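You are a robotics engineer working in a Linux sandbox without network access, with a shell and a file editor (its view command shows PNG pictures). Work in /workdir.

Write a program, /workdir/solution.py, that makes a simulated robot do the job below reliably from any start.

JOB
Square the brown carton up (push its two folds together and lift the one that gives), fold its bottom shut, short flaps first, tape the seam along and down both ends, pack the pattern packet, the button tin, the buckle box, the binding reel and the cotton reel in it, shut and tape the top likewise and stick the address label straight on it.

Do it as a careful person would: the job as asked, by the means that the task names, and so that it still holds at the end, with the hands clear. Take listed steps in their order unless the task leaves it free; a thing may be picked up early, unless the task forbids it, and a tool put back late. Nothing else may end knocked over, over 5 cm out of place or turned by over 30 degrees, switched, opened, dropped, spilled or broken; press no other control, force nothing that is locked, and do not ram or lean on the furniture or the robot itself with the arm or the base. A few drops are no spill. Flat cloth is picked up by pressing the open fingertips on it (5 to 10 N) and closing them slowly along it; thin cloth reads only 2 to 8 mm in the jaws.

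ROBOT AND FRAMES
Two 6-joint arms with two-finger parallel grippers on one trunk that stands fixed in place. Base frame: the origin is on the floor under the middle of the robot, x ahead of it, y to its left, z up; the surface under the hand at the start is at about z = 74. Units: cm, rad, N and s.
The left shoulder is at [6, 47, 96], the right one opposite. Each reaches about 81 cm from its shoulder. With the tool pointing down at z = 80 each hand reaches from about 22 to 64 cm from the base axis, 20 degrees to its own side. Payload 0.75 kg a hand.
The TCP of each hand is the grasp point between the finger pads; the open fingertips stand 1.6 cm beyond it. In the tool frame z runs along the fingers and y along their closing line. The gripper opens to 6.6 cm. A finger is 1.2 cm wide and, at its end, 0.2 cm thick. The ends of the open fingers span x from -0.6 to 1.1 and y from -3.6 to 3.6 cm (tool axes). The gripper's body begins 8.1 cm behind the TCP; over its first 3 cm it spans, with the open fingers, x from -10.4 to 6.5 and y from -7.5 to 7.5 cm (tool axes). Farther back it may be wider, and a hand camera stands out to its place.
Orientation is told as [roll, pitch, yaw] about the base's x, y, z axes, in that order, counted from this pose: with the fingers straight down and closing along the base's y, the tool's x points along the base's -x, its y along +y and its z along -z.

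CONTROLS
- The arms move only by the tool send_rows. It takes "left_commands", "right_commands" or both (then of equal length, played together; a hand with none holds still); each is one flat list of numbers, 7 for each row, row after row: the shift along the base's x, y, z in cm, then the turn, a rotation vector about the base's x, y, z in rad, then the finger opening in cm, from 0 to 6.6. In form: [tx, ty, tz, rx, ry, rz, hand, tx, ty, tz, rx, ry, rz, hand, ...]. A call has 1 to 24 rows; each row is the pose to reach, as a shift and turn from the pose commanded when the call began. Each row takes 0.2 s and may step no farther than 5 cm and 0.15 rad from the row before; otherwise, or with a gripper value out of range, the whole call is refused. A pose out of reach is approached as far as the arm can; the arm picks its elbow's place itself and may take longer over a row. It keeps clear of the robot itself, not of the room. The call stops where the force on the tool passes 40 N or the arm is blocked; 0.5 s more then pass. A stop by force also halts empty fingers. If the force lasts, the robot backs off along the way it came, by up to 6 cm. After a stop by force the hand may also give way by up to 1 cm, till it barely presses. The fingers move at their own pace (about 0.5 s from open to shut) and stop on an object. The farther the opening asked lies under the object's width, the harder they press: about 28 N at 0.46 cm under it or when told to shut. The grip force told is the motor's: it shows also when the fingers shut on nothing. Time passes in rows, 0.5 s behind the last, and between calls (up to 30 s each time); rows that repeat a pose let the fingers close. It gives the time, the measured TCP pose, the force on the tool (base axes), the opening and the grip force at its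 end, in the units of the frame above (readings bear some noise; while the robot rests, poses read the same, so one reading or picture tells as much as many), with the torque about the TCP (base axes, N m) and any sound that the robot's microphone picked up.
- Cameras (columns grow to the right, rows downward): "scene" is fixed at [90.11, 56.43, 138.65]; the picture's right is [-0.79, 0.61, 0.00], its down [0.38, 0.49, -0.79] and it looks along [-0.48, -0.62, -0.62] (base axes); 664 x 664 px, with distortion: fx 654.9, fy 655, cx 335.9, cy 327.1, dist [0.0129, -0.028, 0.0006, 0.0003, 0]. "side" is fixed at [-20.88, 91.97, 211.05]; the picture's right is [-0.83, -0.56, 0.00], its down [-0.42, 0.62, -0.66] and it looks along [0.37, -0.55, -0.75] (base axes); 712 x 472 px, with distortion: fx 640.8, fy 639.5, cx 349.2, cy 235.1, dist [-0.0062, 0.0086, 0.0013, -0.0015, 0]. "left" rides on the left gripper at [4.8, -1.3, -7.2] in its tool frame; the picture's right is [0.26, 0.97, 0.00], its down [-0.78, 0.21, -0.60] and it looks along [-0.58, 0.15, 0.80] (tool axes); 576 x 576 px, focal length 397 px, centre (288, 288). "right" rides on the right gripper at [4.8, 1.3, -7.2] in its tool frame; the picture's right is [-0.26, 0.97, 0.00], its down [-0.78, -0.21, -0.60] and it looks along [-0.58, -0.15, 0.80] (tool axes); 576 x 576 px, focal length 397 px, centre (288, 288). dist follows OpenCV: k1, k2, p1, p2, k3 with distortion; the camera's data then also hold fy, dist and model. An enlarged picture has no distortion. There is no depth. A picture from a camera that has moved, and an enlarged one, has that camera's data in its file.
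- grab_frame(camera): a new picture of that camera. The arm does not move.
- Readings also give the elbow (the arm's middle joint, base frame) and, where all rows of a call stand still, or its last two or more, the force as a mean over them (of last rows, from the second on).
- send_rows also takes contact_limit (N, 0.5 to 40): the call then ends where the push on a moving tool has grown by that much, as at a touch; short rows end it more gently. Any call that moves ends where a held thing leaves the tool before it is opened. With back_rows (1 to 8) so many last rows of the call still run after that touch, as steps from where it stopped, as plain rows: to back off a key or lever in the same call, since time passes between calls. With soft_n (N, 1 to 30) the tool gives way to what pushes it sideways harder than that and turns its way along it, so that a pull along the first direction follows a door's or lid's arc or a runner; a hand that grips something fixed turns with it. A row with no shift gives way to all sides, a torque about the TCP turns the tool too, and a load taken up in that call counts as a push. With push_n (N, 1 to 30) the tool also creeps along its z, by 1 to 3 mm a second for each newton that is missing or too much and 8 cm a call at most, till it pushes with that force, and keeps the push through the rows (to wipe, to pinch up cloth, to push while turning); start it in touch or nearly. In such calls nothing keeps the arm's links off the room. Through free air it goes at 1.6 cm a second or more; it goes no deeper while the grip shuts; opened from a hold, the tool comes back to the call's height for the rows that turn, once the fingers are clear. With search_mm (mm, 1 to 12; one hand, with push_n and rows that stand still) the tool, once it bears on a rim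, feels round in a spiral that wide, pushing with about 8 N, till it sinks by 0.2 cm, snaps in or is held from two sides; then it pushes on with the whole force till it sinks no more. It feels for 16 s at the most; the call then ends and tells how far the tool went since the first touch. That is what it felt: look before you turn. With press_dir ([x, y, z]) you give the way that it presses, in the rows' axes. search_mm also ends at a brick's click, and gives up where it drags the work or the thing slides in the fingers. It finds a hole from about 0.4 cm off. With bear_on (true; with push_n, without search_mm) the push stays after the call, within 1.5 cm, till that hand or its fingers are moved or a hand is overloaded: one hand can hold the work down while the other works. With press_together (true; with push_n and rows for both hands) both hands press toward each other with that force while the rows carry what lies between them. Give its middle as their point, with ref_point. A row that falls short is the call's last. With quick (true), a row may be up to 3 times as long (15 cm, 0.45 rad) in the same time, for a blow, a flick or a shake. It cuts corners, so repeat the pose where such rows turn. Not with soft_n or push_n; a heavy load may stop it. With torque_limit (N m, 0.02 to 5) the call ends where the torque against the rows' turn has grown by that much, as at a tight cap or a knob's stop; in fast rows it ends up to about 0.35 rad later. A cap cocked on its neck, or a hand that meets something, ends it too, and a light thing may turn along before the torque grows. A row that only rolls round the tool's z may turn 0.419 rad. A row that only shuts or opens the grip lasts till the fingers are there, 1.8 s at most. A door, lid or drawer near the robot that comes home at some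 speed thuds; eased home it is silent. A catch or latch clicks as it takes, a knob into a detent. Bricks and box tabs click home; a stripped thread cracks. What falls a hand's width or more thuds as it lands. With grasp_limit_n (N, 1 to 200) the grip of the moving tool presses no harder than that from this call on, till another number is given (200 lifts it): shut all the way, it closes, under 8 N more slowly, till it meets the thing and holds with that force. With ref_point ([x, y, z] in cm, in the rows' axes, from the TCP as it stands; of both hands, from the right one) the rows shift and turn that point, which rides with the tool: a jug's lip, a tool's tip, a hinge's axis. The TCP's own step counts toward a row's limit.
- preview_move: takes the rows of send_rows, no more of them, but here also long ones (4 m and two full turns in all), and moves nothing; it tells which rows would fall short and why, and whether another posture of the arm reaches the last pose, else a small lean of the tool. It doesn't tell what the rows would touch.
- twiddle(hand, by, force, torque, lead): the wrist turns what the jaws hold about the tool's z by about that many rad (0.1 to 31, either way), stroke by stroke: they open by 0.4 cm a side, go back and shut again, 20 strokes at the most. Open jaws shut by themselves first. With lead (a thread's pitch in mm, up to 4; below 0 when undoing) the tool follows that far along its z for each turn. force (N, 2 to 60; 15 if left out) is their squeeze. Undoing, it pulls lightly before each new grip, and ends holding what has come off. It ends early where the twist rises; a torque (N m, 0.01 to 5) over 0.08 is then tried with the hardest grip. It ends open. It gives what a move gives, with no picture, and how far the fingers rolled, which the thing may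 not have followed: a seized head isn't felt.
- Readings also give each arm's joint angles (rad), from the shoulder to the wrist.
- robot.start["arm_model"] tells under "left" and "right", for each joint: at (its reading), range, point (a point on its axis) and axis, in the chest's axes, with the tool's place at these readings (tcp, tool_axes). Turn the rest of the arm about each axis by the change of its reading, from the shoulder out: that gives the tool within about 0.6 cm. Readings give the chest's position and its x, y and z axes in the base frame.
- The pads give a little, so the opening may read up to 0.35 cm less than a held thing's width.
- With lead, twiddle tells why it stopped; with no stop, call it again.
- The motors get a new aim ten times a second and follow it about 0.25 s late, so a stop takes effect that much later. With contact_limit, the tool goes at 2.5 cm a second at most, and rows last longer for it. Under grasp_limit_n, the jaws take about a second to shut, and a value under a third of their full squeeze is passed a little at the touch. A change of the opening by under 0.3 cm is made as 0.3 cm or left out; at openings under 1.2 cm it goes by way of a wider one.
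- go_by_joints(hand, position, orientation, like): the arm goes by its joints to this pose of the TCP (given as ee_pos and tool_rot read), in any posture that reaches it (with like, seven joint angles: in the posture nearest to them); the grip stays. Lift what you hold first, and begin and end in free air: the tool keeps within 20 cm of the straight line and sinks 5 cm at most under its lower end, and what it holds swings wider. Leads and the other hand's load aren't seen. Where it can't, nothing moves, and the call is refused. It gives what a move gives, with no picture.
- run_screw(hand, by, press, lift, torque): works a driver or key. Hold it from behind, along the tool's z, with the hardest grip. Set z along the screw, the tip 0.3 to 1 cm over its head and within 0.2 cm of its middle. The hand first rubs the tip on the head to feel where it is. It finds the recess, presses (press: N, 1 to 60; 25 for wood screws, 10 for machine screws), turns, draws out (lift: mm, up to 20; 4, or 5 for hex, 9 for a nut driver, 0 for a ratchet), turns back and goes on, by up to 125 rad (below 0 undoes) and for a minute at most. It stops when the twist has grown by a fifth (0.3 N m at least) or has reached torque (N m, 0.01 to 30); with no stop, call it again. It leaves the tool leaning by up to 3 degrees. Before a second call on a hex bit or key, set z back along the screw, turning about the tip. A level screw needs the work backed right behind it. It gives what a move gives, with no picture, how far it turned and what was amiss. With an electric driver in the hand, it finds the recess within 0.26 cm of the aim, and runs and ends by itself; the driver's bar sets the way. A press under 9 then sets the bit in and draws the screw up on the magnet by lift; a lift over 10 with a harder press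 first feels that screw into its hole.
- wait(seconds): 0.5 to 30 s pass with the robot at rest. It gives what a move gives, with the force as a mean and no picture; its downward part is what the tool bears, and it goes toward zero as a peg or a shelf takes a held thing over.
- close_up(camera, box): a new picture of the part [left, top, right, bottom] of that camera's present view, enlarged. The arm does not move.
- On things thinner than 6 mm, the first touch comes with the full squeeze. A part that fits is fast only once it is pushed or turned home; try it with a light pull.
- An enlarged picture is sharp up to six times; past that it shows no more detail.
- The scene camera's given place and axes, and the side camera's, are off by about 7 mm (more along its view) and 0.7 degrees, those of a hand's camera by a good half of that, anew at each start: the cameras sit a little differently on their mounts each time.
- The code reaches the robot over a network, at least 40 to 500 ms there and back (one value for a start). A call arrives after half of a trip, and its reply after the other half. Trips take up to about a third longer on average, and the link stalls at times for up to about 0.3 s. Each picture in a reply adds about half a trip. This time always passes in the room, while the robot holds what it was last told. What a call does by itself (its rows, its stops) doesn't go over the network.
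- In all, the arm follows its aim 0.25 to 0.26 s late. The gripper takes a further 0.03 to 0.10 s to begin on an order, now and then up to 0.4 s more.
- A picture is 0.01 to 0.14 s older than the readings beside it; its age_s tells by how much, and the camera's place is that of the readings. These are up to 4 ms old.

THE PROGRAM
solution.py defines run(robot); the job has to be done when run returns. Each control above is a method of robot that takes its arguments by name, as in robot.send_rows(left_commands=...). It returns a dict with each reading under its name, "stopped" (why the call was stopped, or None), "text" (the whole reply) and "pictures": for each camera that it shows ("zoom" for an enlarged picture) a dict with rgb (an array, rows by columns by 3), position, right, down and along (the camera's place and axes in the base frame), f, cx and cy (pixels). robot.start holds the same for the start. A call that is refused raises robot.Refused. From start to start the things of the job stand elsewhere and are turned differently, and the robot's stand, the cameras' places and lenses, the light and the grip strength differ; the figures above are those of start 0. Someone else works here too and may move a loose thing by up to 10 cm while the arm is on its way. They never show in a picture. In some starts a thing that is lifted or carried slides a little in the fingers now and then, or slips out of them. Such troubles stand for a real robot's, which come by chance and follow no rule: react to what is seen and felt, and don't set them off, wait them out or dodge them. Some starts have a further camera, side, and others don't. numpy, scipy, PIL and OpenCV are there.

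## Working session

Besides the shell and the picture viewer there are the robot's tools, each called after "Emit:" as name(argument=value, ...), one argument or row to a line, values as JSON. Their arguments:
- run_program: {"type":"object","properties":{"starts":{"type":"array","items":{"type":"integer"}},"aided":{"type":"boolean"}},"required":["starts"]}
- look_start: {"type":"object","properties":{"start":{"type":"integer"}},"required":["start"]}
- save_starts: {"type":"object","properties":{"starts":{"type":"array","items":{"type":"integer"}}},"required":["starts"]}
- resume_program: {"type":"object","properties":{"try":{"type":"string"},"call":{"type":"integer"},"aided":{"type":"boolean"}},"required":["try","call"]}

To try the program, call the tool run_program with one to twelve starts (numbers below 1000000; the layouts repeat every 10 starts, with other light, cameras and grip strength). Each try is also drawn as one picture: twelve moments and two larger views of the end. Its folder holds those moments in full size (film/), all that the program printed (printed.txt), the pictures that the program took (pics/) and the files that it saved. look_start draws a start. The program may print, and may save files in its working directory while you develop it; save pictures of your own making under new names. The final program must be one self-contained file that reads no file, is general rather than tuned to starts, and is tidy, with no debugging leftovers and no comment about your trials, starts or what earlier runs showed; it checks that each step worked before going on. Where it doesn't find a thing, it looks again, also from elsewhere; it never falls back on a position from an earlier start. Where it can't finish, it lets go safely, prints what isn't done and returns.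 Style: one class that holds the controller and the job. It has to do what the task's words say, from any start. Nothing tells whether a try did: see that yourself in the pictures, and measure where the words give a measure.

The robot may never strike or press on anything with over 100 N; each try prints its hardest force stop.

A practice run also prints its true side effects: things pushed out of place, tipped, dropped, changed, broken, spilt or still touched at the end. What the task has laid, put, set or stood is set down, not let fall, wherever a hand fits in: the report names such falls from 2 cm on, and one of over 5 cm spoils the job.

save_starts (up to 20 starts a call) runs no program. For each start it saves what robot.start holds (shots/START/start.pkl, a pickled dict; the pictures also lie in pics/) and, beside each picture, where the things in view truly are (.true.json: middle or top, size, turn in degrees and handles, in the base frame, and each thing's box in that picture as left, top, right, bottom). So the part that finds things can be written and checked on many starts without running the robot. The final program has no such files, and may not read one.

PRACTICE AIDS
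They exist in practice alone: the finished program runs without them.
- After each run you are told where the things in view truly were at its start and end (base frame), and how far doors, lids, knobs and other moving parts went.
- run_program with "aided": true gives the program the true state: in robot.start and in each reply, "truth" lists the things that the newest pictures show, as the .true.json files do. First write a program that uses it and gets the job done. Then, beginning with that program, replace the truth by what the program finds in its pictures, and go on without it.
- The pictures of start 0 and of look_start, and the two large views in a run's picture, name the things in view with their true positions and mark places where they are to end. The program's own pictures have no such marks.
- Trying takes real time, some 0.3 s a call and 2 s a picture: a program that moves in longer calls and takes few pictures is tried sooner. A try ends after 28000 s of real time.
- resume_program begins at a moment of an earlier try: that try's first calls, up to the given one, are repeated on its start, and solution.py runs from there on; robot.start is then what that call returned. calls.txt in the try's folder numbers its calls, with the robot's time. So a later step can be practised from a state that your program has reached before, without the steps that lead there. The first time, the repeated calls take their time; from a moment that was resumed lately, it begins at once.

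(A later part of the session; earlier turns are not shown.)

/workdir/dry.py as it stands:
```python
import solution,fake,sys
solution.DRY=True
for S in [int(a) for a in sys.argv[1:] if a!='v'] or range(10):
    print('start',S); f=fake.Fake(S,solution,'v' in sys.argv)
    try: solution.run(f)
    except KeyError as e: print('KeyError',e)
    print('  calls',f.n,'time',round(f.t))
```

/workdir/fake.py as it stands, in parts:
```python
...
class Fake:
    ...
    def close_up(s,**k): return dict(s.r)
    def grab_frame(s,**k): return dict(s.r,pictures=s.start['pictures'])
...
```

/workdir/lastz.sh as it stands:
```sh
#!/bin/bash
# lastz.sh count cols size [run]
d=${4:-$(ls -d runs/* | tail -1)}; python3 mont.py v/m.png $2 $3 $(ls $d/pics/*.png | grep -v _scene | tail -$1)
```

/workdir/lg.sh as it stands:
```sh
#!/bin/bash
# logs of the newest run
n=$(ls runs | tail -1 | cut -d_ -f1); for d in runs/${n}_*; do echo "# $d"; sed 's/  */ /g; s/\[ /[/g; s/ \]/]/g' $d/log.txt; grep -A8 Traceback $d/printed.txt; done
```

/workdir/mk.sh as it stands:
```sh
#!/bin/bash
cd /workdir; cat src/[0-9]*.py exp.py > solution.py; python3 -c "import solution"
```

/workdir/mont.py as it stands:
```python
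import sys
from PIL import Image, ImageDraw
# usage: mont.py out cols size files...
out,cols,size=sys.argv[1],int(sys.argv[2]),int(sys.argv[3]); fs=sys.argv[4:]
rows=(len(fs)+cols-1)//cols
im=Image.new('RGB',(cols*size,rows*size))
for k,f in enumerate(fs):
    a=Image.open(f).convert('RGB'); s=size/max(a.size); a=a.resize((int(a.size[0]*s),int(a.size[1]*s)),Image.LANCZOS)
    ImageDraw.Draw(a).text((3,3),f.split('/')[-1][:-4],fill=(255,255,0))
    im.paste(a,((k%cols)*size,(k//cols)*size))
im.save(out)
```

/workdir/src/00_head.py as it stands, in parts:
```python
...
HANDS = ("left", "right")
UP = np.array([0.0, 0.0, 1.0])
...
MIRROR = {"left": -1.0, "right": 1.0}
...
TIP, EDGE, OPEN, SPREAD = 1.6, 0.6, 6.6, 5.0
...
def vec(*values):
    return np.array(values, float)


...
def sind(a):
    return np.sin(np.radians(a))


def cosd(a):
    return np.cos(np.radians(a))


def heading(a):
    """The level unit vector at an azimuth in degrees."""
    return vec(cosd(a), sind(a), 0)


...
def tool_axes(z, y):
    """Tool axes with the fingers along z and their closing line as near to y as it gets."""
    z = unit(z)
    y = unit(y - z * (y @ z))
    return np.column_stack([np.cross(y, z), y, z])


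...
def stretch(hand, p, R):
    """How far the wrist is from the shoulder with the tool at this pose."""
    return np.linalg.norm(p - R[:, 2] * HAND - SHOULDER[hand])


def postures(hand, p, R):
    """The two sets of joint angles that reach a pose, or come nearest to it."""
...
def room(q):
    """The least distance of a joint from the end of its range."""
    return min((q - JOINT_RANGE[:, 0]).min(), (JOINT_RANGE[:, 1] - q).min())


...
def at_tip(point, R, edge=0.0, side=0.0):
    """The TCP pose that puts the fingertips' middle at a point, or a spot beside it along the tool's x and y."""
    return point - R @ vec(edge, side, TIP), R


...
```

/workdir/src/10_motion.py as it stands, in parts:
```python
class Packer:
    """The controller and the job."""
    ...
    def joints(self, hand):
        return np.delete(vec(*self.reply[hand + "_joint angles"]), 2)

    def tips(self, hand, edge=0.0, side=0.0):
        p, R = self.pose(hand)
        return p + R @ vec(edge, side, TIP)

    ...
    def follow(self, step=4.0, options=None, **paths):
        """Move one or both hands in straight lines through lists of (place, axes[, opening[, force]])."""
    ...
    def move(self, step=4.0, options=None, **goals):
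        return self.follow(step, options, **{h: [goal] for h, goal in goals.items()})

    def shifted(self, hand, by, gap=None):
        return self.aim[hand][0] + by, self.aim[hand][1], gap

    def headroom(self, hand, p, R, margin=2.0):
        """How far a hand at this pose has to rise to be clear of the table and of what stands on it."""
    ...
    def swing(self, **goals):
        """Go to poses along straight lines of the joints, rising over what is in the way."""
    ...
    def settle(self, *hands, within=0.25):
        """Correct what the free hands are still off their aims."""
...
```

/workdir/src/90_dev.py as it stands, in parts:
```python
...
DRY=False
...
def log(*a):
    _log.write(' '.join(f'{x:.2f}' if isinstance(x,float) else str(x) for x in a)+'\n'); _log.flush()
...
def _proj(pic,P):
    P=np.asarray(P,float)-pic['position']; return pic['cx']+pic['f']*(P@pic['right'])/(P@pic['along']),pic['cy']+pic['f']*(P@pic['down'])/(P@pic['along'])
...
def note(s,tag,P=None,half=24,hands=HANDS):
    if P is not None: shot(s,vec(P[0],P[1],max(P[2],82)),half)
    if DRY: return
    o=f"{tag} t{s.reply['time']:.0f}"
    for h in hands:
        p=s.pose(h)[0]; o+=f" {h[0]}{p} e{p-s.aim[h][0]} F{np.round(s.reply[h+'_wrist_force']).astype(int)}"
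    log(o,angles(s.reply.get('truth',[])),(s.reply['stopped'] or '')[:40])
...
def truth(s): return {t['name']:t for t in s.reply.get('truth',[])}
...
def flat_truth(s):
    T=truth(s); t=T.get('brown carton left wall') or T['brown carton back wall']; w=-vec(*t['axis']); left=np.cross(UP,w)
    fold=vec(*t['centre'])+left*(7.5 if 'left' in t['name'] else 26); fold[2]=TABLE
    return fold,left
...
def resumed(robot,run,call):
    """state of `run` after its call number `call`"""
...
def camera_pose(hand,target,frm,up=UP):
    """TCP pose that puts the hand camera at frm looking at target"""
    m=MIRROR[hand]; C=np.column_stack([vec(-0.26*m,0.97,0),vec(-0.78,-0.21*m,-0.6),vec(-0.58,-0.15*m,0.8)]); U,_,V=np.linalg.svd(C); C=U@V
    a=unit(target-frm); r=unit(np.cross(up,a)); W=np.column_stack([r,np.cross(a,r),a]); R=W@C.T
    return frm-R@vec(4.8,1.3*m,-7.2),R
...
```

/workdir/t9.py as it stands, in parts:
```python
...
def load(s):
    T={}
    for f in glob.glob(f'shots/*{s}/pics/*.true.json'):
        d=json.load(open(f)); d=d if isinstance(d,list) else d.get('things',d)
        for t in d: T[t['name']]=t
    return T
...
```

```bash
cd /workdir && cat > exp.py <<'E'
def run(robot):
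    s=resumed(robot,'057_start15',417)
    def see(tag,P,cam=None):
        s.note(tag,P,11); t=truth(s).get('address label'); log('    label',t and {k:v for k,v in t.items() if k not in('name','box')},'gap',s.reply['right_finger_gap'])
        if cam and not DRY: s.robot.grab_frame(camera=cam)
    L=vec(39.0,-7.8,84.55); d=heading(-22); n=np.cross(UP,d)
    s.move(right=s.shifted('right',UP*1.0,1.5)); see('open',L)
    s.move(1,right=s.shifted('right',-d*1.5+UP*0.3)); see('back',L)
    s.move(1,right=s.shifted('right',-d*3+UP*0.3)); see('back',L,'right')
    s.move(2,right=s.shifted('right',-d*2+UP*6)); see('away',L)
    R=tool_axes(d*cosd(45)-UP*sind(45),n)
    s.follow(3,right=[(s.aim['right'][0]+vec(5,-22,4),s.aim['right'][1])])
    h=heading(100); R=tool_axes(-h*sind(30)-UP*cosd(30),np.cross(-h,UP))
    def press(a,z,force=0,side=0): return (*at_tip(L+d*a+n*side+UP*z,R),0,-UP*force)
    s.swing(left=press(3.5,4)[:3]); s.move(2,left=press(3.5,1)); s.settle('left')
    s.follow(0.7,left=[press(3.5,0),press(3.5,0,5)]); see('press',L)
    s.follow(1.0,left=[press(3.5,0,5),press(-4.5,0,5)]); see('stroke',L)
    s.move(left=press(-4.5,6)); see('up',L,'left')
E
./mk.sh; python3 dry.py 15 v
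```

```text
start 15
  call 1 run:827  r: w48.3 room0.41 q4 1.42 jump0.05 q=[1.34, 0.72, 1.49, 2.0, -1.42, 0.68]
  call 2 run:828  r: w48.8 room0.39 q4 1.43 jump0.02 q=[1.37, 0.72, 1.47, 2.02, -1.45, 0.67]
  call 3 run:829  r: w49.4 room0.33 q4 1.46 jump0.02 q=[1.43, 0.76, 1.43, 2.06, -1.5, 0.67]
  call 4 run:830  r: w50.2 room0.23 q4 1.52 jump0.05 q=[1.47, 0.64, 1.38, 2.08, -1.6, 0.56]
  call 5 run:832  r: w47.4 room0.28 q4 1.31 jump0.16 q=[1.21, 0.02, 2.28, 1.91, -1.31, 0.7]
  call 6 run:835  l: w58.3 room0.34 q4 1.01 jump0.13 q=[0.93, 0.88, 0.75, 0.28, 1.01, 2.59]
  call 7 run:835  l: w57.8 room0.32 q4 0.94 jump0.05 q=[0.93, 0.91, 0.83, 0.29, 0.94, 2.55]
  call 8 run:835  l: w57.4 room0.32 q4 0.91 jump0.03 q=[0.92, 0.91, 0.85, 0.3, 0.91, 2.53]
  call 9 run:836  l: w57.3 room0.29 q4 0.89 jump0.01 q=[0.92, 0.93, 0.87, 0.3, 0.9, 2.52]
  call 10 run:837  l: w57.2 room0.29 q4 0.65 jump0.08 q=[1.0, 0.66, 1.37, 0.33, 0.65, 2.54]
  call 11 run:838  l: w51.9 room0.45 q4 0.72 jump0.07 q=[1.0, 0.55, 1.28, 0.27, 0.79, 2.6]
  calls 11 time 19
```

Emit:
resume_program(
  try="057_start15",
  call=417,
  aided=true,
)

```text
start 15: the program ran to its end; ended at 555 s after 20 calls; force stops 0; side effects: none; picture: runs/058_start15/film.png
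truly, at the start (base frame, cm): brown carton middle [37.2, 15.5, 74.2], turned -90.0 degrees; pattern packet middle [43.7, 44.4, 75.9], turned 98.0 degrees; brown carton inside top [32.7, 15.5, 81.8], turned -90.0 degrees; button tin middle [53.2, 40.4, 76.1], turned 94.0 degrees; buckle box middle [52.6, 49.4, 76.0], turned 86.0 degrees; binding reel middle [61.7, 41.0, 76.0], turned 94.0 degrees; cotton reel middle [61.2, 50.0, 77.4], turned 94.0 degrees; address label middle [51.3, -39.7, 82.4], turned -91.0 degrees; brown carton back wall middle [37.1, 0.5, 75.1], turned to 178.0 degrees (shut 90.0, open 0.0); brown carton back bottom flap middle [28.2, 0.5, 75.1], turned to 0.0 degrees (shut 90.0, open 0.0); brown carton back top flap middle [46.0, 0.4, 75.1], turned to 0.0 degrees (shut 90.0, open 0.0); brown carton front bottom flap middle [28.3, 15.5, 74.2], turned to 0.0 degrees (shut 90.0, open 0.0); brown carton left wall middle [37.2, 19.0, 74.8], turned to 2.0 degrees (shut 90.0, open 0.0); brown carton front top flap middle [46.1, 15.4, 74.2], turned to 0.0 degrees (shut 90.0, open 0.0); brown carton left bottom flap middle [28.7, 19.0, 74.8], turned to 0.0 degrees (shut 90.0, open 0.0); brown carton left top flap middle [45.7, 18.9, 74.8], turned to 0.0 degrees (shut 90.0, open 0.0)
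truly, at the end (base frame, cm): brown carton middle [35.9, 3.7, 79.2], turned -23.0 degrees; address label middle [32.5, -4.5, 84.5], turned -113.0 degrees; brown carton back top flap middle [31.5, -7.0, 84.3], turned to 90.2 degrees (shut 90.0, open 0.0); brown carton front top flap middle [34.4, 0.2, 84.3], turned to 90.3 degrees (shut 90.0, open 0.0); brown carton right top flap middle [39.7, -6.3, 83.9], turned to 89.9 degrees (shut 90.0, open 0.0); brown carton left top flap middle [26.1, -0.5, 83.9], turned to 89.9 degrees (shut 90.0, open 0.0); brown carton back wall middle [30.0, -10.5, 79.2], turned to 90.3 degrees (shut 90.0, open 0.0); brown carton right wall middle [43.2, -7.7, 79.2], turned to 89.7 degrees (shut 90.0, open 0.0); brown carton left wall middle [22.6, 0.9, 79.2], turned to 89.7 degrees (shut 90.0, open 0.0); brown carton front bottom flap middle [34.4, 0.2, 74.2], turned to 90.0 degrees (shut 90.0, open 0.0); red tape gun middle [48.5, -29.0, 77.8], turned 6.0 degrees; packing tool board middle [49.0, -32.9, 74.4], turned -91.0 degrees; label feeder middle [54.0, -39.7, 78.6], turned -91.0 degrees; carton leaflet middle [68.3, 7.2, 87.3], turned -86.0 degrees
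truly, parts that move: brown carton back wall turns from 90 (shut) to 0 (open) degrees: 178 at the start, 90.3 to 178 on the way, 90.3 at the end; brown carton back bottom flap turns from 90 (shut) to 0 (open) degrees: 0 at the start, 0 to 0 on the way, 0 at the end; brown carton back top flap turns from 90 (shut) to 0 (open) degrees: 0 at the start, 0 to 90.2 on the way, 90.2 at the end; brown carton front bottom flap turns from 90 (shut) to 0 (open) degrees: 0 at the start, 0 to 90 on the way, 90 at the end; brown carton left wall turns from 90 (shut) to 0 (open) degrees: 2 at the start, 2 to 89.7 on the way, 89.7 at the end; brown carton front top flap turns from 90 (shut) to 0 (open) degrees: 0 at the start, 0 to 90.3 on the way, 90.3 at the end; brown carton left bottom flap turns from 90 (shut) to 0 (open) degrees: 0 at the start, 0 to 0 on the way, 0 at the end; brown carton left top flap turns from 90 (shut) to 0 (open) degrees: 0 at the start, 0 to 90 on the way, 89.9 at the end
```

```bash
cd /workdir; ./lg.sh | cut -c1-260; ./lastz.sh 9 3 420
```

```text
# runs/058_start15
open t538 l[37.8 17.9 100.] e[-0.2 -0.1 0.] F[2 -2 0] r[34. -6.6 86.7] e[0.1 0.2 0.2] F[3 10 -4] th=90 B[f90] T[f90 b90 l90 r90] C=[42.0, 0.5, 79.2] y-21 t90 
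 label {'centre': [38.9, -7.7, 85.1], 'size': [7.6, 11.4, 0.0], 'yaw': -112.0, 'tilt': 5, 'foot_top_z': [84.5, 85.7]} gap 1.52
back t539 l[37.8 17.9 100.1] e[-0.2 -0.1 0.1] F[2 -2 -1] r[32.5 -6.2 86.8] e[0.1 -0. -0.1] F[0 -2 -3] th=90 B[f90] T[f90 b90 l90 r90] C=[42.0, 0.5, 79.2] y-21 t90 
 label {'centre': [38.9, -7.7, 84.9], 'size': [7.6, 11.4, 0.0], 'yaw': -112.0, 'tilt': 3, 'foot_top_z': [84.5, 85.3]} gap 1.52
back t541 l[37.8 17.9 100.1] e[-0.2 -0.1 0.1] F[2 -2 0] r[29.9 -5.1 87.1] e[0.2 0. 0.] F[-2 -9 2] th=90 B[f90] T[f90 b90 l90 r90] C=[42.0, 0.5, 79.2] y-21 t90 
 label {'centre': [38.8, -7.7, 84.5], 'size': [7.6, 11.4, 0.0], 'yaw': -112.0, 'tilt': 0, 'foot_top_z': [84.5, 84.6]} gap 1.52
away t542 l[37.8 18. 100.1] e[-0.2 -0. 0.1] F[2 -2 0] r[28. -4.4 93.] e[0.1 -0. -0.1] F[0 -2 -4] th=90 B[f90] T[f90 b90 l90 r90] C=[42.0, 0.5, 79.2] y-21 t90 
 label {'centre': [38.8, -7.7, 84.5], 'size': [7.6, 11.4, 0.0], 'yaw': -112.0, 'tilt': 0, 'foot_top_z': [84.5, 84.6]} gap 1.52
press t551 l[42. -8.5 86.2] e[-0.1 -0.2 0.2] F[-4 8 7] r[33.1 -26.4 97.2] e[0.3 -0. 0.] F[0 4 -2] th=90 B[f90] T[f90 b90 l90 r90] C=[42.0, 0.5, 79.2] y-21 t90 
 label {'centre': [38.8, -7.7, 84.5], 'size': [7.6, 11.4, 0.0], 'yaw': -112.0, 'tilt': 0, 'foot_top_z': [84.5, 84.5]} gap 1.52
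stroke t553 l[35.8 -5.3 86.1] e[1.2 0. 0.2] F[8 -8 5] r[33.1 -26.4 97.1] e[0.3 -0.1 0.] F[1 4 -1] th=90 B[f90] T[f90 b90 l90 r90] C=[36.0, 3.6, 79.2] y-23 t90 
 label {'centre': [32.7, -4.5, 84.5], 'size': [7.6, 11.4, 0.0], 'yaw': -113.0, 'tilt': 0, 'foot_top_z': [84.5, 84.5]} gap 1.52
up t554 l[34.3 -5.6 91.8] e[-0.4 -0.3 -0.1] F[1 0 -4] r[33.1 -26.4 97.1] e[0.3 -0.1 0.] F[0 5 -1] th=90 B[f90] T[f90 b90 l90 r90] C=[35.9, 3.7, 79.2] y-23 t90 
 label {'centre': [32.5, -4.5, 84.5], 'size': [7.6, 11.4, 0.0], 'yaw': -113.0, 'tilt': 0, 'foot_top_z': [84.5, 84.5]} gap 1.52
```

View /workdir/v/m.png

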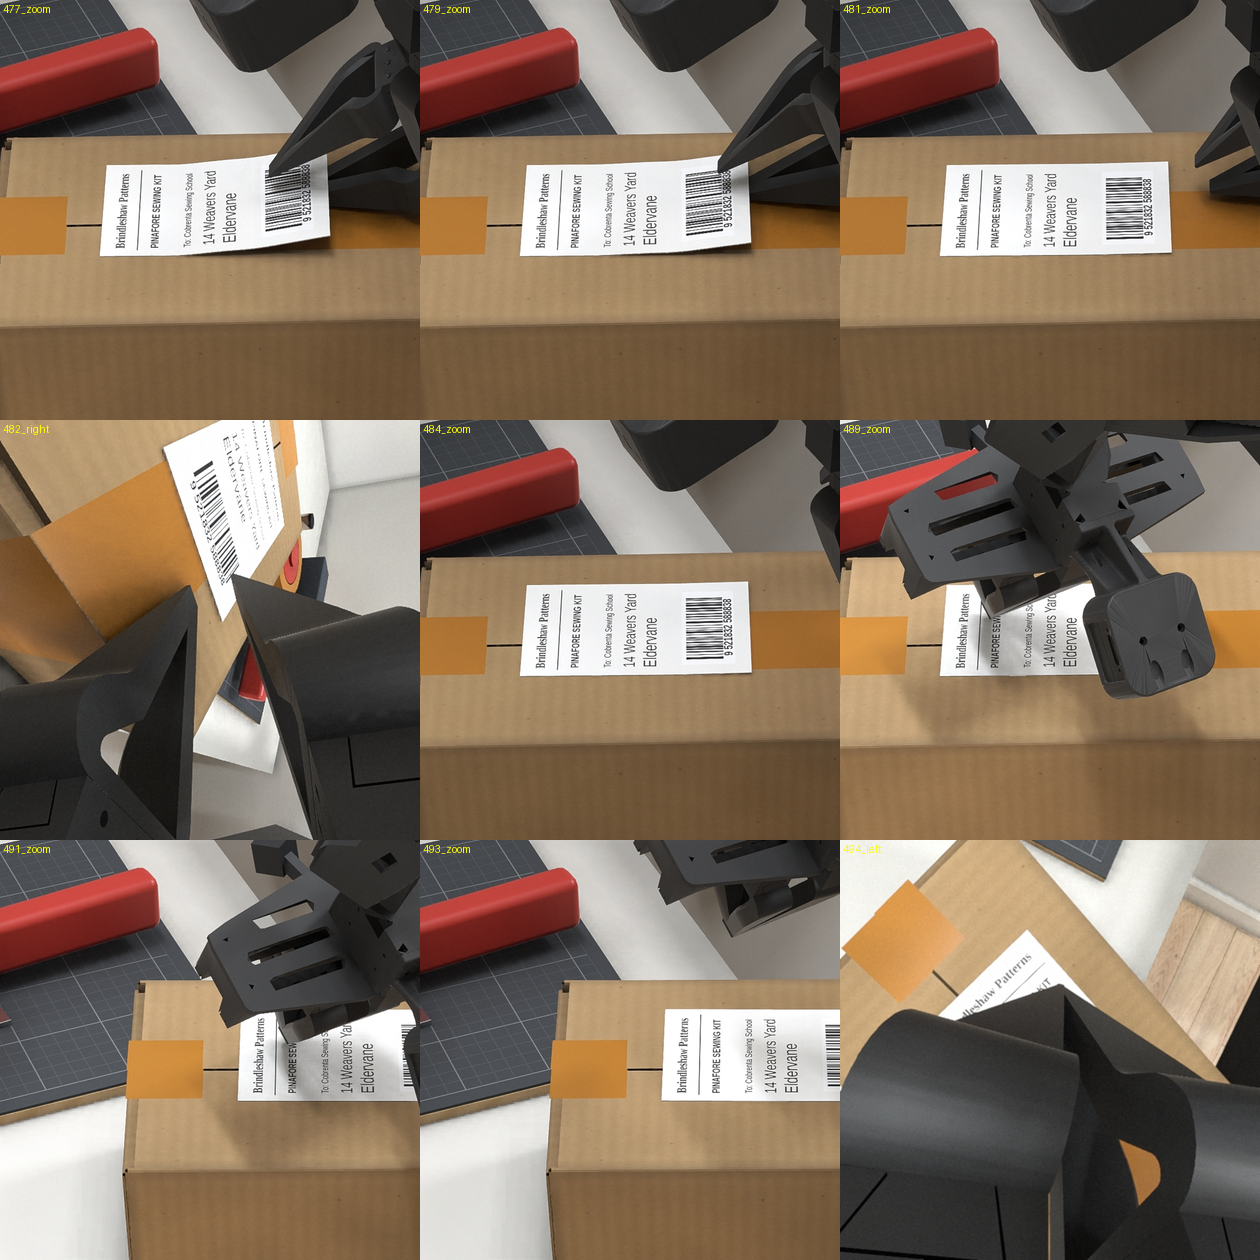

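```bash
cd /workdir
python3 - <<'E'
import pickle,glob,numpy as np,json
np.set_printoptions(precision=1,suppress=True,linewidth=200)
for S in sorted(int(d.split('/')[-1]) for d in glob.glob('shots/*')):
    st=pickle.load(open(f'shots/{S}/start.pkl','rb')); o=f'{S:4d}'
    for c in ('scene','side'):
        p=st['pictures'].get(c)
        if p: o+=f" {c} {np.array(p['position'])} f{p['f']:.0f} {p['rgb'].shape[:2]}"
    print(o)
print({k:v for k,v in st['pictures']['scene'].items() if k!='rgb'})
E
python3 mont.py v/m.png 5 380 $(for s in 0 1 2 3 4 5 6 7 8 9; do ls shots/$s/pics/*scene.png; done)
```

```text
   0 scene [ 90.1  56.4 138.7] f655 (664, 664) side [-20.9  92.  211.1] f641 (472, 712)
   1 scene [ 11.2  57.5 162.8] f753 (664, 664) side [ -2.2  19.1 215.8] f641 (472, 712)
   2 scene [-50.   72.8 230.9] f896 (664, 664) side [ -9.8  25.9 218.2] f641 (472, 712)
   3 scene [ 62.2  69.5 156.2] f664 (664, 664) side [ 19.4  18.7 183.4] f592 (472, 712)
   4 scene [-12.  -34.8 164.6] f521 (664, 664) side [ 44.7   6.3 188.7] f430 (472, 712)
   5 scene [ 77.8  62.4 159.4] f682 (664, 664) side [  2.7   7.9 184.2] f635 (472, 712)
   6 scene [-13.8  82.  225.4] f896 (664, 664) side [  0.4   0.2 212.1] f641 (472, 712)
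   7 scene [-39.2  91.2 221.4] f896 (664, 664) side [  2.4   0.  186.2] f606 (472, 712)
   8 scene [ -4.4  62.2 197. ] f896 (664, 664) side [ 12.1   1.1 181. ] f553 (472, 712)
   9 scene [-78.1  91.9 175.4] f896 (664, 664) side [ 66.7  -3.9 186.7] f563 (472, 712)
  13 scene [ 63.4  77.8 145.4] f695 (664, 664) side [ 18.   17.4 183.3] f597 (472, 712)
  15 scene [ 70.2  76.3 149.6] f722 (664, 664) side [-13.9  14.7 214.9] f641 (472, 712)
  19 scene [-14.6  58.  196.5] f896 (664, 664) side [ -2.5 -20.6 219.1] f641 (472, 712)
  23 scene [-15.1  85.1 228.7] f896 (664, 664) side [  2.2  14.5 215.9] f641 (472, 712)
  25 scene [ -6.2  56.9 163.3] f718 (664, 664) side [  0.1 -20.1 217.8] f641 (472, 712)
  29 scene [  9.7  44.8 171.2] f698 (664, 664) side [ 69.2   5.5 185.1] f512 (472, 712)
  33 scene [ 43.5 109.9 149.9] f828 (664, 664) side [ 12.1  33.  197.3] f641 (472, 712)
  35 scene [ 82.7  77.5 193.1] f896 (664, 664) side [-13.5  75.4 193.2] f641 (472, 712)
  39 scene [ 10.3  59.6 159.5] f683 (664, 664) side [ 14.8   3.6 187.7] f638 (472, 712)
  43 scene [ 21.4  55.4 167.6] f621 (664, 664) side [ 70.   17.1 183.3] f504 (472, 712)
  45 scene [  9.8  55.9 171.3] f695 (664, 664) side [ 47.4  10.9 189.3] f371 (472, 712)
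  53 scene [ 88.1 -61.5 160. ] f601 (664, 664) side [-38.7 155.8 180.7] f641 (472, 712)
  55 scene [ 72.4  61.8 163. ] f683 (664, 664) side [  5.1   9.2 185. ] f624 (472, 712)
  63 scene [ 19.9  57.5 165.1] f617 (664, 664) side [ 17.9   0.7 185. ] f611 (472, 712)
  65 scene [ 88.6  59.2 154.4] f623 (664, 664) side [-90.9 126.  229.4] f641 (472, 712)
  73 scene [ 83.5 -50.5 164.2] f629 (664, 664) side [ 12.6 -56.2 164.3] f444 (472, 712)
  83 scene [ 49.  105.6 155.2] f751 (664, 664) side [  7.7   9.7 196.8] f641 (472, 712)
  93 scene [ -8.1  74.6 186.9] f896 (664, 664) side [ 50.5  -1.7 188.3] f422 (472, 712)
 103 scene [ 84.6  56.9 158.3] f745 (664, 664) side [  9.5 -48.4 168.4] f462 (472, 712)
 113 scene [ 53.2  71.1 156.4] f653 (664, 664) side [  2.7  33.4 212.3] f641 (472, 712)
{'position': array([ 53.2,  71.1, 156.4]), 'right': array([-1. ,  0.1,  0. ]), 'down': array([ 0.1,  0.8, -0.6]), 'along': array([-0.1, -0.6, -0.8]), 'f': 653.1, 'cx': 335.9, 'cy': 327.1, 'fy': 653.2, 'dist': array([ 0., -0.,  0.,  0.,  0.]), 'model': 'radial', 'age_s': 0.086}
```

View /workdir/v/m.png

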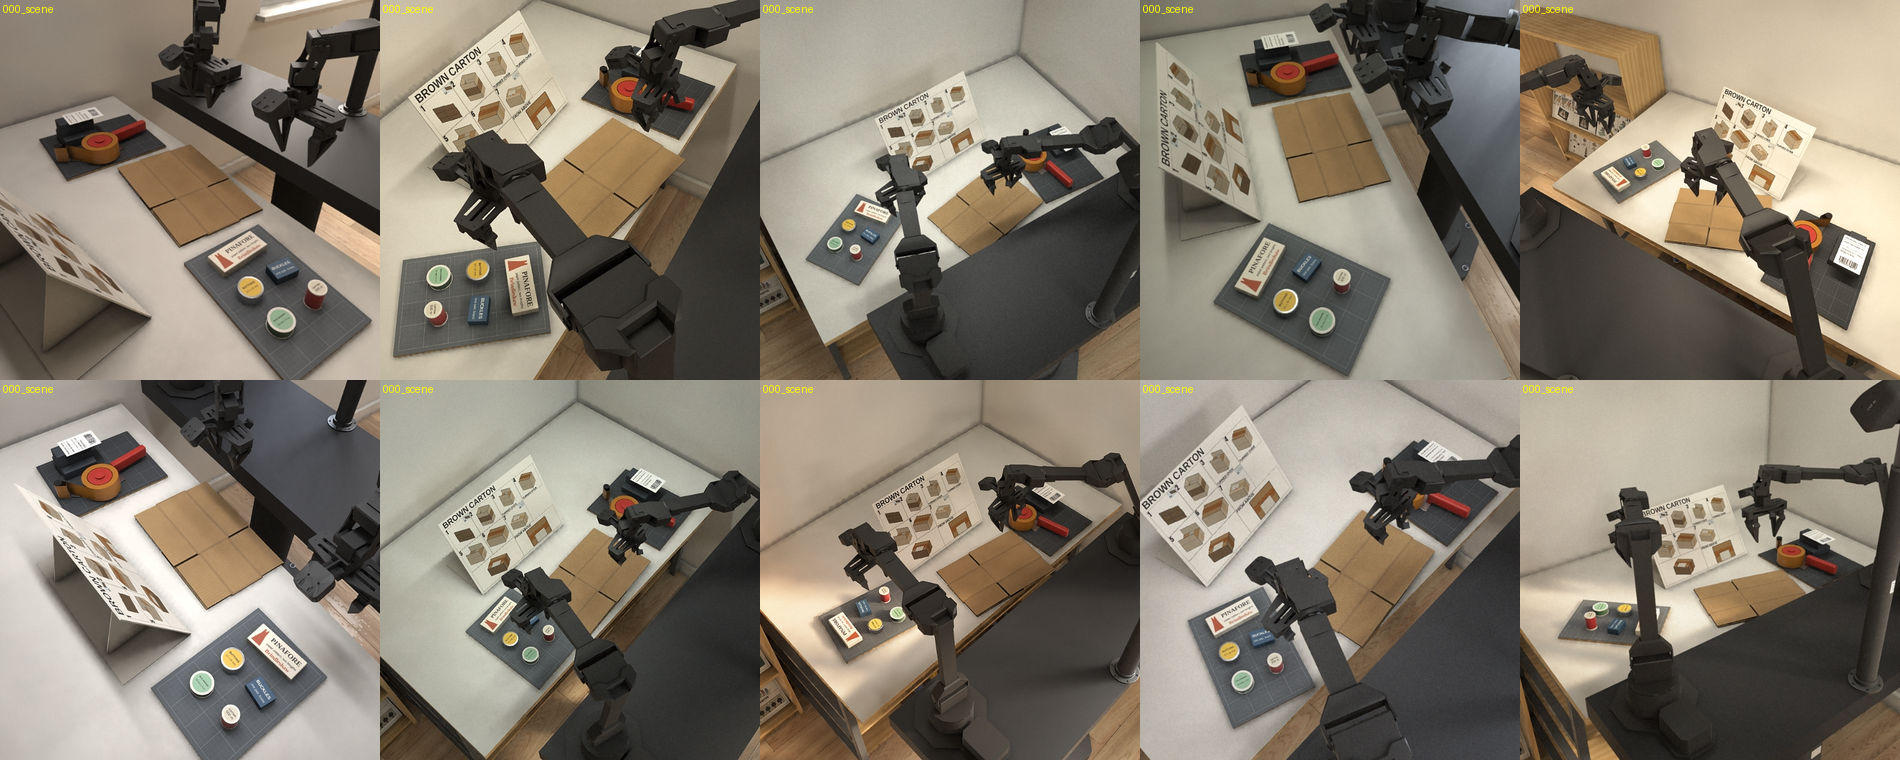

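```bash
cd /workdir && python3 - <<'E'
import json,glob
for c in ('scene','left'):
    f=glob.glob(f'shots/15/pics/*{c}.true.json')[0]; d=json.load(open(f)); print(f,[k for k in d])
    for t in d['things']: print('  ',json.dumps(t)[:330])
print(open('shots/15/pics/000_left.json').read())
E
ls runs/058_start15/pics | head -20; ls runs/058_start15/pics | grep -c true
```

```text
shots/15/pics/000_scene.true.json ['time_s', 'things']
   {"name": "brown carton", "centre": [37.2, 15.5, 74.2], "size": [22.0, 10.1, 0.4], "yaw": -90.0, "tilt": 0, "foot_top_z": [74.0, 74.3], "box": [333, 296, 451, 380]}
   {"name": "pattern packet", "centre": [43.7, 44.4, 75.9], "size": [13.0, 5.6, 2.0], "yaw": 98.0, "tilt": 0, "foot_top_z": [74.9, 76.9], "box": [386, 435, 497, 555]}
   {"name": "brown carton inside", "top": [32.7, 15.5, 81.8], "size": [20.8, 13.8], "yaw": -90.0}
   {"name": "button tin", "centre": [53.2, 40.4, 76.1], "size": [5.4, 5.4, 2.4], "yaw": 94.0, "tilt": 0, "foot_top_z": [74.9, 77.3], "box": [323, 466, 372, 518]}
   {"name": "buckle box", "centre": [52.6, 49.4, 76.0], "size": [5.6, 4.0, 2.2], "yaw": 86.0, "tilt": 0, "foot_top_z": [74.9, 77.1], "box": [360, 528, 416, 598]}
   {"name": "binding reel", "centre": [61.7, 41.0, 76.0], "size": [5.2, 5.2, 2.2], "yaw": 94.0, "tilt": 0, "foot_top_z": [74.9, 77.1], "box": [252, 498, 301, 553]}
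   {"name": "cotton reel", "centre": [61.2, 50.0, 77.4], "size": [3.6, 3.6, 5.0], "yaw": 94.0, "tilt": 0, "foot_top_z": [74.9, 79.9], "box": [293, 566, 331, 622]}
   {"name": "address label", "centre": [51.3, -39.7, 82.4], "size": [7.6, 11.4, 0.0], "yaw": -91.0, "tilt": 0, "foot_top_z": [82.3, 82.5], "box": [134, 68, 209, 103]}
   {"name": "brown carton back wall", "centre": [37.1, 0.5, 75.1], "moves": "turns", "axis": [-1.0, 0.01, 0.0], "pivot": [37.0, -10.5, 74.9], "now": 178.0, "shut_open": [90.0, 0.0], "box": [281, 188, 401, 298]}
   {"name": "brown carton back bottom flap", "centre": [28.2, 0.5, 75.1], "handles": [[25.2, -3.0, 75.1]], "moves": "turns", "axis": [-0.01, -1.0, 0.0], "pivot": [32.0, 0.5, 75.1], "now": 0.0, "shut_open": [90.0, 0.0], "box": [342, 178, 446, 276]}
   {"name": "brown carton back top flap", "centre": [46.0, 0.4, 75.1], "handles": [[48.9, 0.4, 75.1]], "moves": "turns", "axis": [0.01, 1.0, 0.0], "pivot": [42.2, 0.5, 75.1], "now": 0.0, "shut_open": [90.0, 0.0], "box": [237, 205, 334, 312]}
   {"name": "brown carton front bottom flap", "centre": [28.3, 15.5, 74.2], "handles": [[25.4, 19.1, 74.2]], "moves": "turns", "axis": [0.01, 1.0, 0.0], "pivot": [32.1, 15.5, 74.2], "now": 0.0, "shut_open": [90.0, 0.0], "box": [400, 263, 498, 354]}
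   {"name": "brown carton left wall", "centre": [37.2, 19.0, 74.8], "moves": "turns", "axis": [-1.0, 0.01, 0.0], "pivot": [37.2, 11.5, 74.9], "now": 2.0, "shut_open": [90.0, 0.0], "box": [338, 277, 448, 377]}
   {"name": "brown carton front top flap", "centre": [46.1, 15.4, 74.2], "handles": [[49.0, 15.4, 74.2]], "moves": "turns", "axis": [-0.01, -1.0, 0.0], "pivot": [42.3, 15.4, 74.2], "now": 0.0, "shut_open": [90.0, 0.0], "box": [269, 284, 379, 396]}
   {"name": "brown carton left bottom flap", "centre": [28.7, 19.0, 74.8], "handles": [[25.7, 16.7, 74.9]], "moves": "turns", "axis": [-0.01, -1.0, 0.03], "pivot": [32.5, 19.0, 74.8], "now": 0.0, "shut_open": [90.0, 0.0], "box": [399, 264, 497, 353]}
   {"name": "brown carton left top flap", "centre": [45.7, 18.9, 74.8], "handles": [[48.7, 18.9, 74.8]], "moves": "turns", "axis": [0.01, 1.0, -0.03], "pivot": [41.9, 19.0, 74.8], "now": 0.0, "shut_open": [90.0, 0.0], "box": [288, 297, 382, 394]}
shots/15/pics/000_left.true.json ['time_s', 'things']
   {"name": "brown carton", "centre": [37.2, 15.5, 74.2], "size": [22.0, 10.1, 0.4], "yaw": -90.0, "tilt": 0, "foot_top_z": [74.0, 74.3], "box": [51, 0, 58, 76]}
   {"name": "pattern packet", "centre": [43.7, 44.4, 75.9], "size": [13.0, 5.6, 2.0], "yaw": 98.0, "tilt": 0, "foot_top_z": [74.9, 76.9], "box": [190, 109, 343, 195]}
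   {"name": "brown carton inside", "top": [32.7, 15.5, 81.8], "size": [20.8, 13.8], "yaw": -90.0}
   {"name": "button tin", "centre": [53.2, 40.4, 76.1], "size": [5.4, 5.4, 2.4], "yaw": 94.0, "tilt": 0, "foot_top_z": [74.9, 77.3], "box": [176, 207, 231, 263]}
   {"name": "buckle box", "centre": [52.6, 49.4, 76.0], "size": [5.6, 4.0, 2.2], "yaw": 86.0, "tilt": 0, "foot_top_z": [74.9, 77.1], "box": [260, 220, 324, 275]}
   {"name": "binding reel", "centre": [61.7, 41.0, 76.0], "size": [5.2, 5.2, 2.2], "yaw": 94.0, "tilt": 0, "foot_top_z": [74.9, 77.1], "box": [172, 275, 221, 322]}
   {"name": "cotton reel", "centre": [61.2, 50.0, 77.4], "size": [3.6, 3.6, 5.0], "yaw": 94.0, "tilt": 0, "foot_top_z": [74.9, 79.9], "box": [259, 291, 292, 344]}
   {"name": "address label", "centre": [51.3, -39.7, 82.4], "size": [7.6, 11.4, 0.0], "yaw": -91.0, "tilt": 0, "foot_top_z": [82.3, 82.5]}
   {"name": "brown carton back wall", "centre": [37.1, 0.5, 75.1], "moves": "turns", "axis": [-1.0, 0.01, 0.0], "pivot": [37.0, -10.5, 74.9], "now": 178.0, "shut_open": [90.0, 0.0]}
   {"name": "brown carton back bottom flap", "centre": [28.2, 0.5, 75.1], "handles": [[25.2, -3.0, 75.1]], "moves": "turns", "axis": [-0.01, -1.0, 0.0], "pivot": [32.0, 0.5, 75.1], "now": 0.0, "shut_open": [90.0, 0.0]}
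   {"name": "brown carton back top flap", "centre": [46.0, 0.4, 75.1], "handles": [[48.9, 0.4, 75.1]], "moves": "turns", "axis": [0.01, 1.0, 0.0], "pivot": [42.2, 0.5, 75.1], "now": 0.0, "shut_open": [90.0, 0.0]}
   {"name": "brown carton front bottom flap", "centre": [28.3, 15.5, 74.2], "handles": [[25.4, 19.1, 74.2]], "moves": "turns", "axis": [0.01, 1.0, 0.0], "pivot": [32.1, 15.5, 74.2], "now": 0.0, "shut_open": [90.0, 0.0]}
   {"name": "brown carton left wall", "centre": [37.2, 19.0, 74.8], "moves": "turns", "axis": [-1.0, 0.01, 0.0], "pivot": [37.2, 11.5, 74.9], "now": 2.0, "shut_open": [90.0, 0.0], "box": [0, 0, 56, 71]}
   {"name": "brown carton front top flap", "centre": [46.1, 15.4, 74.2], "handles": [[49.0, 15.4, 74.2]], "moves": "turns", "axis": [-0.01, -1.0, 0.0], "pivot": [42.3, 15.4, 74.2], "now": 0.0, "shut_open": [90.0, 0.0], "box": [0, 73, 57, 161]}
   {"name": "brown carton left bottom flap", "centre": [28.7, 19.0, 74.8], "handles": [[25.7, 16.7, 74.9]], "moves": "turns", "axis": [-0.01, -1.0, 0.03], "pivot": [32.5, 19.0, 74.8], "now": 0.0, "shut_open": [90.0, 0.0]}
   {"name": "brown carton left top flap", "centre": [45.7, 18.9, 74.8], "handles": [[48.7, 18.9, 74.8]], "moves": "turns", "axis": [0.01, 1.0, -0.03], "pivot": [41.9, 19.0, 74.8], "now": 0.0, "shut_open": [90.0, 0.0], "box": [0, 55, 56, 159]}
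{"position": [31.57, 41.13, 111.64], "right": [-0.2541, 0.9671, 0.0088], "down": [0.7864, 0.2013, 0.584], "along": [0.563, 0.1553, -0.8117], "f": 396.6, "cx": 288.0, "cy": 288.0, "age_s": 0.039}
473_right.json
473_right.png
476_scene.json
476_scene.png
477_zoom.json
477_zoom.png
479_zoom.json
479_zoom.png
481_zoom.json
481_zoom.png
482_right.json
482_right.png
484_zoom.json
484_zoom.png
489_zoom.json
489_zoom.png
491_zoom.json
491_zoom.png
493_zoom.json
493_zoom.png
0
```

```bash
cd /workdir && cat > tcam.py <<'E'
# true camera pose from the truth boxes (development only)
import numpy as np, json, glob, pickle, sys
from scipy.optimize import least_squares
from scipy.spatial.transform import Rotation as Ro
UP=np.array([0,0,1.])
def unit(v): return v/np.linalg.norm(v)
SG=np.array([(x,y,z) for x in(-.5,.5) for y in(-.5,.5) for z in(-.5,.5)])
ROUND=('button tin','binding reel','cotton reel')
def points(t):
    n=t['name']
    if 'box' not in t or 'centre' not in t: return None
    c=np.array(t['centre'])
    if n in ROUND and t['tilt']==0:
        a=np.radians(np.arange(0,360,10)); r=t['size'][0]/2
        return np.vstack([c+np.c_[r*np.cos(a),r*np.sin(a),np.full(36,z*t['size'][2])] for z in(-.5,.5)])
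    if n in('pattern packet','buckle box','address label') and t['tilt']==0:
        return c+(SG*t['size'])@Ro.from_euler('z',t['yaw'],degrees=True).as_matrix().T
    if 'flap' in n or 'wall' in n:
        k=unit(np.array(t['axis'])); d=c-np.array(t['pivot']); d=d-k*(d@k); r=np.linalg.norm(d); d=d/r
        long='front' in n or 'back' in n
        if 'flap' in n: d=np.cos(0.046)*d+np.sin(0.046)*np.cross(k,d)*FS; S=(FL[0] if long else FL[1],7.5,.35)
        else: S=(10.1,22 if long else 15,.35)
        return c+(SG*S)@np.array([k,d,np.cross(k,d)])
FL=[21.5,14.5]; FS=1
def project(pic,P,x=np.zeros(6)):
    W=np.array([pic['right'],pic['down'],pic['along']]); U,_,V=np.linalg.svd(W); W=U@V
    W=W@Ro.from_rotvec(x[3:]).as_matrix().T
    Q=(P-np.array(pic['position'])-x[:3])@W.T; a=Q[:,:2]/Q[:,2:]
    if 'dist' in pic:
        k1,k2,p1,p2,k3=pic['dist']; r2=(a**2).sum(1); X,Y=a.T; g=1+k1*r2+k2*r2**2+k3*r2**3
        a=np.c_[X*g+2*p1*X*Y+p2*(r2+2*X*X),Y*g+p1*(r2+2*Y*Y)+2*p2*X*Y]
    return a*[pic['f'],pic.get('fy',pic['f'])]+[pic['cx'],pic['cy']],Q[:,2]
def resid(pic,things,x,size,names=None):
    R=[]
    for t in things:
        P=points(t)
        if P is None: continue
        uv,z=project(pic,P,x)
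        if z.min()<3: continue
        b=np.array(t['box'],float); m=np.r_[uv.min(0),uv.max(0)]; ok=(b>0)&(b<np.r_[size,size]-1)
        if not ok.all() and ('flap' in t['name'] or 'wall' in t['name'] or ok.sum()<3): ok[:]=False
        R.append((m-b)*ok)
        if names is not None and ok.any(): names.append((t['name'],np.round((m-b)*ok,1)))
    return np.concatenate(R) if R else np.zeros(1)
def truecam(pic,things,size,prior=(3,.1)):
    f=lambda x:np.r_[resid(pic,things,x,size)/0.7,x[:3]/prior[0],x[3:]/prior[1]]
    r=least_squares(f,np.zeros(6),loss='soft_l1',x_scale=[1,1,1,.01,.01,.01]); e=resid(pic,things,r.x,size)
    cov=np.linalg.inv(r.jac.T@r.jac)
    return r.x,np.sqrt((e**2).sum()/max((e!=0).sum(),1)),(e!=0).sum(),cov
if __name__=='__main__':
    np.set_printoptions(precision=2,suppress=True,linewidth=200)
    for S in sys.argv[1:]:
        st=pickle.load(open(f'shots/{S}/start.pkl','rb'))
        for c,pic in st['pictures'].items():
            T=json.load(open(glob.glob(f'shots/{S}/pics/*{c}.true.json')[0]))['things']; size=pic['rgb'].shape[1::-1]
            x,rms,n,cov=truecam(pic,T,size); print(S,c,x[:3],np.degrees(x[3:]),f'rms {rms:.2f} n {n}',np.sqrt(np.diag(cov))*[1,1,1,57,57,57])
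            if len(sys.argv)==2:
                N=[]; resid(pic,T,x,size,N)
                for a in N: print('    ',*a)
E
python3 tcam.py 15
```

```text
15 scene [-0.62 -0.35 -0.58] [-0.05 -0.1   0.3 ] rms 4.75 n 56 [0.28 0.12 0.32 0.13 0.23 0.05]
     pattern packet [-0.4 -1.1  0.8  1.4]
     button tin [-0.2 -1.  -0.4  1.2]
     buckle box [-0.5 -0.4  0.2 -0.3]
     binding reel [ 0.4  0.1  0.8 -0.8]
     cotton reel [ 0.   0.7 -0.4 -0.1]
     address label [-0.2  0.1  0.1  0.2]
     brown carton back wall [ 1.6  1.  -0.7 -1.3]
     brown carton back bottom flap [-0.   0.3 -0.3 -0.5]
     brown carton back top flap [ 0.4 -1.4  0.2  0.5]
     brown carton front bottom flap [-19.2 -26.    0.3   1.4]
     brown carton left wall [-1.9  0.2  2.3  0.7]
     brown carton front top flap [  0.4 -13.6  -0.2   0.3]
     brown carton left bottom flap [ 0.2  0.8 -0.9 -0.2]
     brown carton left top flap [ 0.6 -1.1  0.   0.9]
15 right [  4.8  -19.41  -8.27] [38.2   6.16 12.84] rms 43.74 n 12 [3.04 1.17 0.9  1.89 8.53 3.18]
     brown carton back wall [13.   0.  -0.  -0.9]
     brown carton back top flap [ -0.3  -0.2 -15.1  46.4]
     brown carton front top flap [-88.4 -19.3  58.9  93.6]
15 left [ 0.52 -0.34  0.29] [ 3.49 -0.66  1.41] rms 0.62 n 20 [0.32 0.45 0.3  0.66 0.54 0.18]
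     pattern packet [0.2 0.1 0.2 0.3]
     button tin [-1.2 -1.5  0.3  0.7]
     buckle box [-0.9 -0.6 -0.9  0.1]
     binding reel [ 0.6 -0.2  0.2  0.3]
     cotton reel [ 0.4  0.6  0.1 -0.4]
15 side [ 0.94 -0.85  0.34] [-0.12  0.52  0.22] rms 4.37 n 56 [1.68 0.95 0.86 0.34 0.71 0.14]
     pattern packet [-0.2 -0.5  0.1  0.4]
     button tin [-4.2 -1.   1.  -0.1]
     buckle box [-8.2 -1.2  0.8  0.8]
     binding reel [ 0.8  0.6  0.5 -0.1]
     cotton reel [-6.1  0.1  0.1  4.9]
     address label [ 0.5  0.7 -0.4  0.1]
     brown carton back wall [ 0.2  0.8 -1.8 -1.4]
     brown carton back bottom flap [ 0.3 -0.3 -0.4  0.6]
     brown carton back top flap [-0.8 -8.8  0.4 -0.4]
     brown carton front bottom flap [-3.4 -3.6 -0.7 -0.2]
     brown carton left wall [ 0.6 -0.5 -0.1  0.7]
     brown carton front top flap [-0.1 -3.6 26.6  9.1]
     brown carton left bottom flap [0.  0.5 0.4 0.1]
     brown carton left top flap [ 0.1  1.   0.4 -0.2]
```

```bash
cd /workdir && cat > exp.py <<'E'
def run(robot):
    s=Packer(robot); fold,left=flat_truth(s); C=fold-left*18.5; w=np.cross(left,UP)
    corners=np.array([C+left*a+w*b for a in(-18,0,18) for b in(-12,0,12)])
    s.blocks['leaflet']=(vec(80,0,0),heading(0),16,40,104); s.blocks['tools']=(vec(48,-42,0),heading(0),20,18,84)
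    rng=np.random.default_rng(1); D=[]
    def snap(tag,cams,P=None):
        for cam in cams:
            if DRY: continue
            if cam in HANDS: r=s.robot.grab_frame(camera=cam); pic=r['pictures'][cam]
            elif P is None: r=s.robot.grab_frame(camera=cam); pic=r['pictures'][cam]
            else:
                pic=robot.start['pictures'][cam]; u,v=_proj(pic,P); k=9*pic['f']/np.linalg.norm(P-pic['position']); H,W=pic['rgb'].shape[:2]
                if not(k<u<W-k and k<v<H-k): continue
                r=s.robot.close_up(camera=cam,box=[int(b) for b in (u-k,v-k,u+k,v+k)]); pic=r['pictures']['zoom']
            D.append(dict(tag=tag,cam=cam,pic=dict(pic,rgb=cv2.imencode('.png',pic['rgb'])[1]),q={h:s.joints(h) for h in HANDS},gap=dict(s.gap),read={k:v for k,v in s.reply.items() if k not in('pictures','text','truth')},truth=r.get('truth')))
            pickle.dump(D,open('cal.pkl','wb'))
    park={h:(vec(30,-MIRROR[h]*66,108),tool_axes(-UP,heading(90-MIRROR[h]*35))) for h in HANDS}
    park['right']=(vec(32,-52,112),tool_axes(-UP,heading(90)))
    s.swing(**park); snap('empty',('scene','side'))
    for h in HANDS:
        Q=[]
        while len(Q)<13:
            frm=C+vec(rng.uniform(-22,12),rng.uniform(-22,22)-MIRROR[h]*8,rng.uniform(20,38))
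            p,R=camera_pose(h,C+vec(*rng.normal(0,5,2),0),frm,heading(rng.uniform(0,360))); q=postures(h,p,R)[0]
            if stretch(h,p,R)>58 or room(q)<0.25 or q[4]<0.45 or s.headroom(h,p,R)>0 or abs(q[3])>1.3: continue
            m=MIRROR[h]; X=(corners-frm)@R@np.column_stack([vec(-0.26*m,0.97,0),vec(-0.78,-0.21*m,-0.6),vec(-0.58,-0.15*m,0.8)]); uv=X[:,:2]/X[:,2:]
            if ((np.abs(uv[:,0])<0.72)&(uv[:,1]>-0.72)&(uv[:,1]<0.15)).sum()<6: continue
            Q.append((p,R,q))
        Q.sort(key=lambda x:x[2][5]); Q+= [Q[8],Q[4]]
        for i,(p,R,q) in enumerate(Q):
            s.swing(**{h:(p,R,OPEN)}); snap(f'{h}{i}',[h])
            if i%3==0: snap(f'{h}{i}',('scene','side'),s.tips(h)-R[:,2]*2)
            log(h,i,np.round(q,2).tolist(),p)
        s.swing(**{h:park[h]})
E
./mk.sh; python3 dry.py 15 13 9 0; cat log.txt | tail -30
```

```text
start 15
  call 1 run:839  r: w59.5 room0.41 q4 1.71 jump0.10 q=[-0.18, -0.31, 1.73, -0.03, 1.71, -0.18]
  call 28 run:851  r: w55.9 room0.69 q4 0.78 jump0.33 q=[0.91, 0.54, 0.99, 0.47, 1.48, 0.74]
  calls 35 time 96
start 13
  calls 35 time 103
start 9
  calls 35 time 95
start 0
  calls 37 time 104
left 0 [0.75, 0.3, 1.39, -0.08, 0.87, -2.52] [ 47.4  10.4 102.6]
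left 1 [1.04, 0.53, 1.04, -0.21, 1.02, -2.32] [ 40.   -3.5 101.9]
left 2 [1.58, 0.37, 1.54, -1.29, 1.06, -1.47] [ 22.4  -5.4 104.2]
left 3 [1.41, 0.23, 1.71, -1.0, 0.91, -1.42] [ 27.    0.8 100.5]
left 4 [1.33, 0.32, 1.93, -1.15, 0.85, -0.85] [29.8  6.7 90.8]
left 5 [1.09, 0.2, 1.43, -0.27, 1.27, -0.82] [ 32.2   8.2 104. ]
left 6 [1.49, 0.15, 1.62, -0.8, 1.38, -0.52] [ 23.3   7.5 104.5]
left 7 [0.73, 0.31, 1.75, 0.7, 0.93, -0.34] [33.6  8.7 92.1]
left 8 [1.22, 0.24, 1.49, -0.28, 1.31, -0.24] [26.5  7.  99.9]
left 9 [0.79, -0.08, 1.97, 0.67, 0.98, -0.1] [ 25.8  12.5 101. ]
left 10 [0.56, 0.56, 1.16, 0.95, 1.54, 0.62] [ 39.2   6.8 102.3]
left 11 [0.59, 0.76, 0.87, 0.96, 1.29, 1.35] [ 46.9   0.4 100.4]
left 12 [0.74, 0.06, 2.01, 1.22, 0.47, 2.08] [35.8  8.1 99.9]
left 13 [1.22, 0.24, 1.49, -0.28, 1.31, -0.24] [26.5  7.  99.9]
left 14 [1.33, 0.32, 1.93, -1.15, 0.85, -0.85] [29.8  6.7 90.8]
right 0 [1.38, 0.35, 1.42, -0.81, 1.12, -2.55] [ 28.5   1.1 102.2]
right 1 [0.8, 0.02, 1.73, -0.16, 1.06, -2.17] [ 37.6 -18.4 102. ]
right 2 [0.4, 0.44, 1.32, 0.25, 1.77, -0.64] [ 41.2 -26.9  97. ]
right 3 [0.26, -0.56, 2.47, 0.57, 1.06, -0.23] [ 24.8 -32.3  97.7]
right 4 [0.69, -0.22, 2.07, 0.41, 1.24, 0.01] [ 24.1 -22.5  99.9]
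right 5 [0.28, 0.12, 2.14, 0.98, 1.2, 0.1] [ 32.1 -23.4  93.3]
right 6 [0.56, 0.14, 1.58, 0.5, 1.46, 0.34] [ 34.3 -17.9 102.7]
right 7 [0.07, 0.45, 1.73, 1.21, 1.42, 0.41] [ 46.3 -25.6  95.9]
right 8 [0.19, 0.45, 1.78, 1.18, 1.26, 1.18] [ 44.5 -21.8  92.4]
right 9 [0.35, 0.28, 1.75, 1.15, 0.89, 1.26] [ 47.5 -16.9  98.2]
right 10 [0.84, -0.08, 1.96, 0.49, 0.9, 1.4] [ 26.9 -12.3 100.3]
right 11 [0.76, 0.19, 1.66, 0.49, 0.94, 1.8] [35.6 -8.8 98.9]
right 12 [0.23, 0.02, 2.08, 1.05, 0.71, 2.08] [ 44.7 -26.4  97.3]
right 13 [0.19, 0.45, 1.78, 1.18, 1.26, 1.18] [ 44.5 -21.8  92.4]
right 14 [0.69, -0.22, 2.07, 0.41, 1.24, 0.01] [ 24.1 -22.5  99.9]
```

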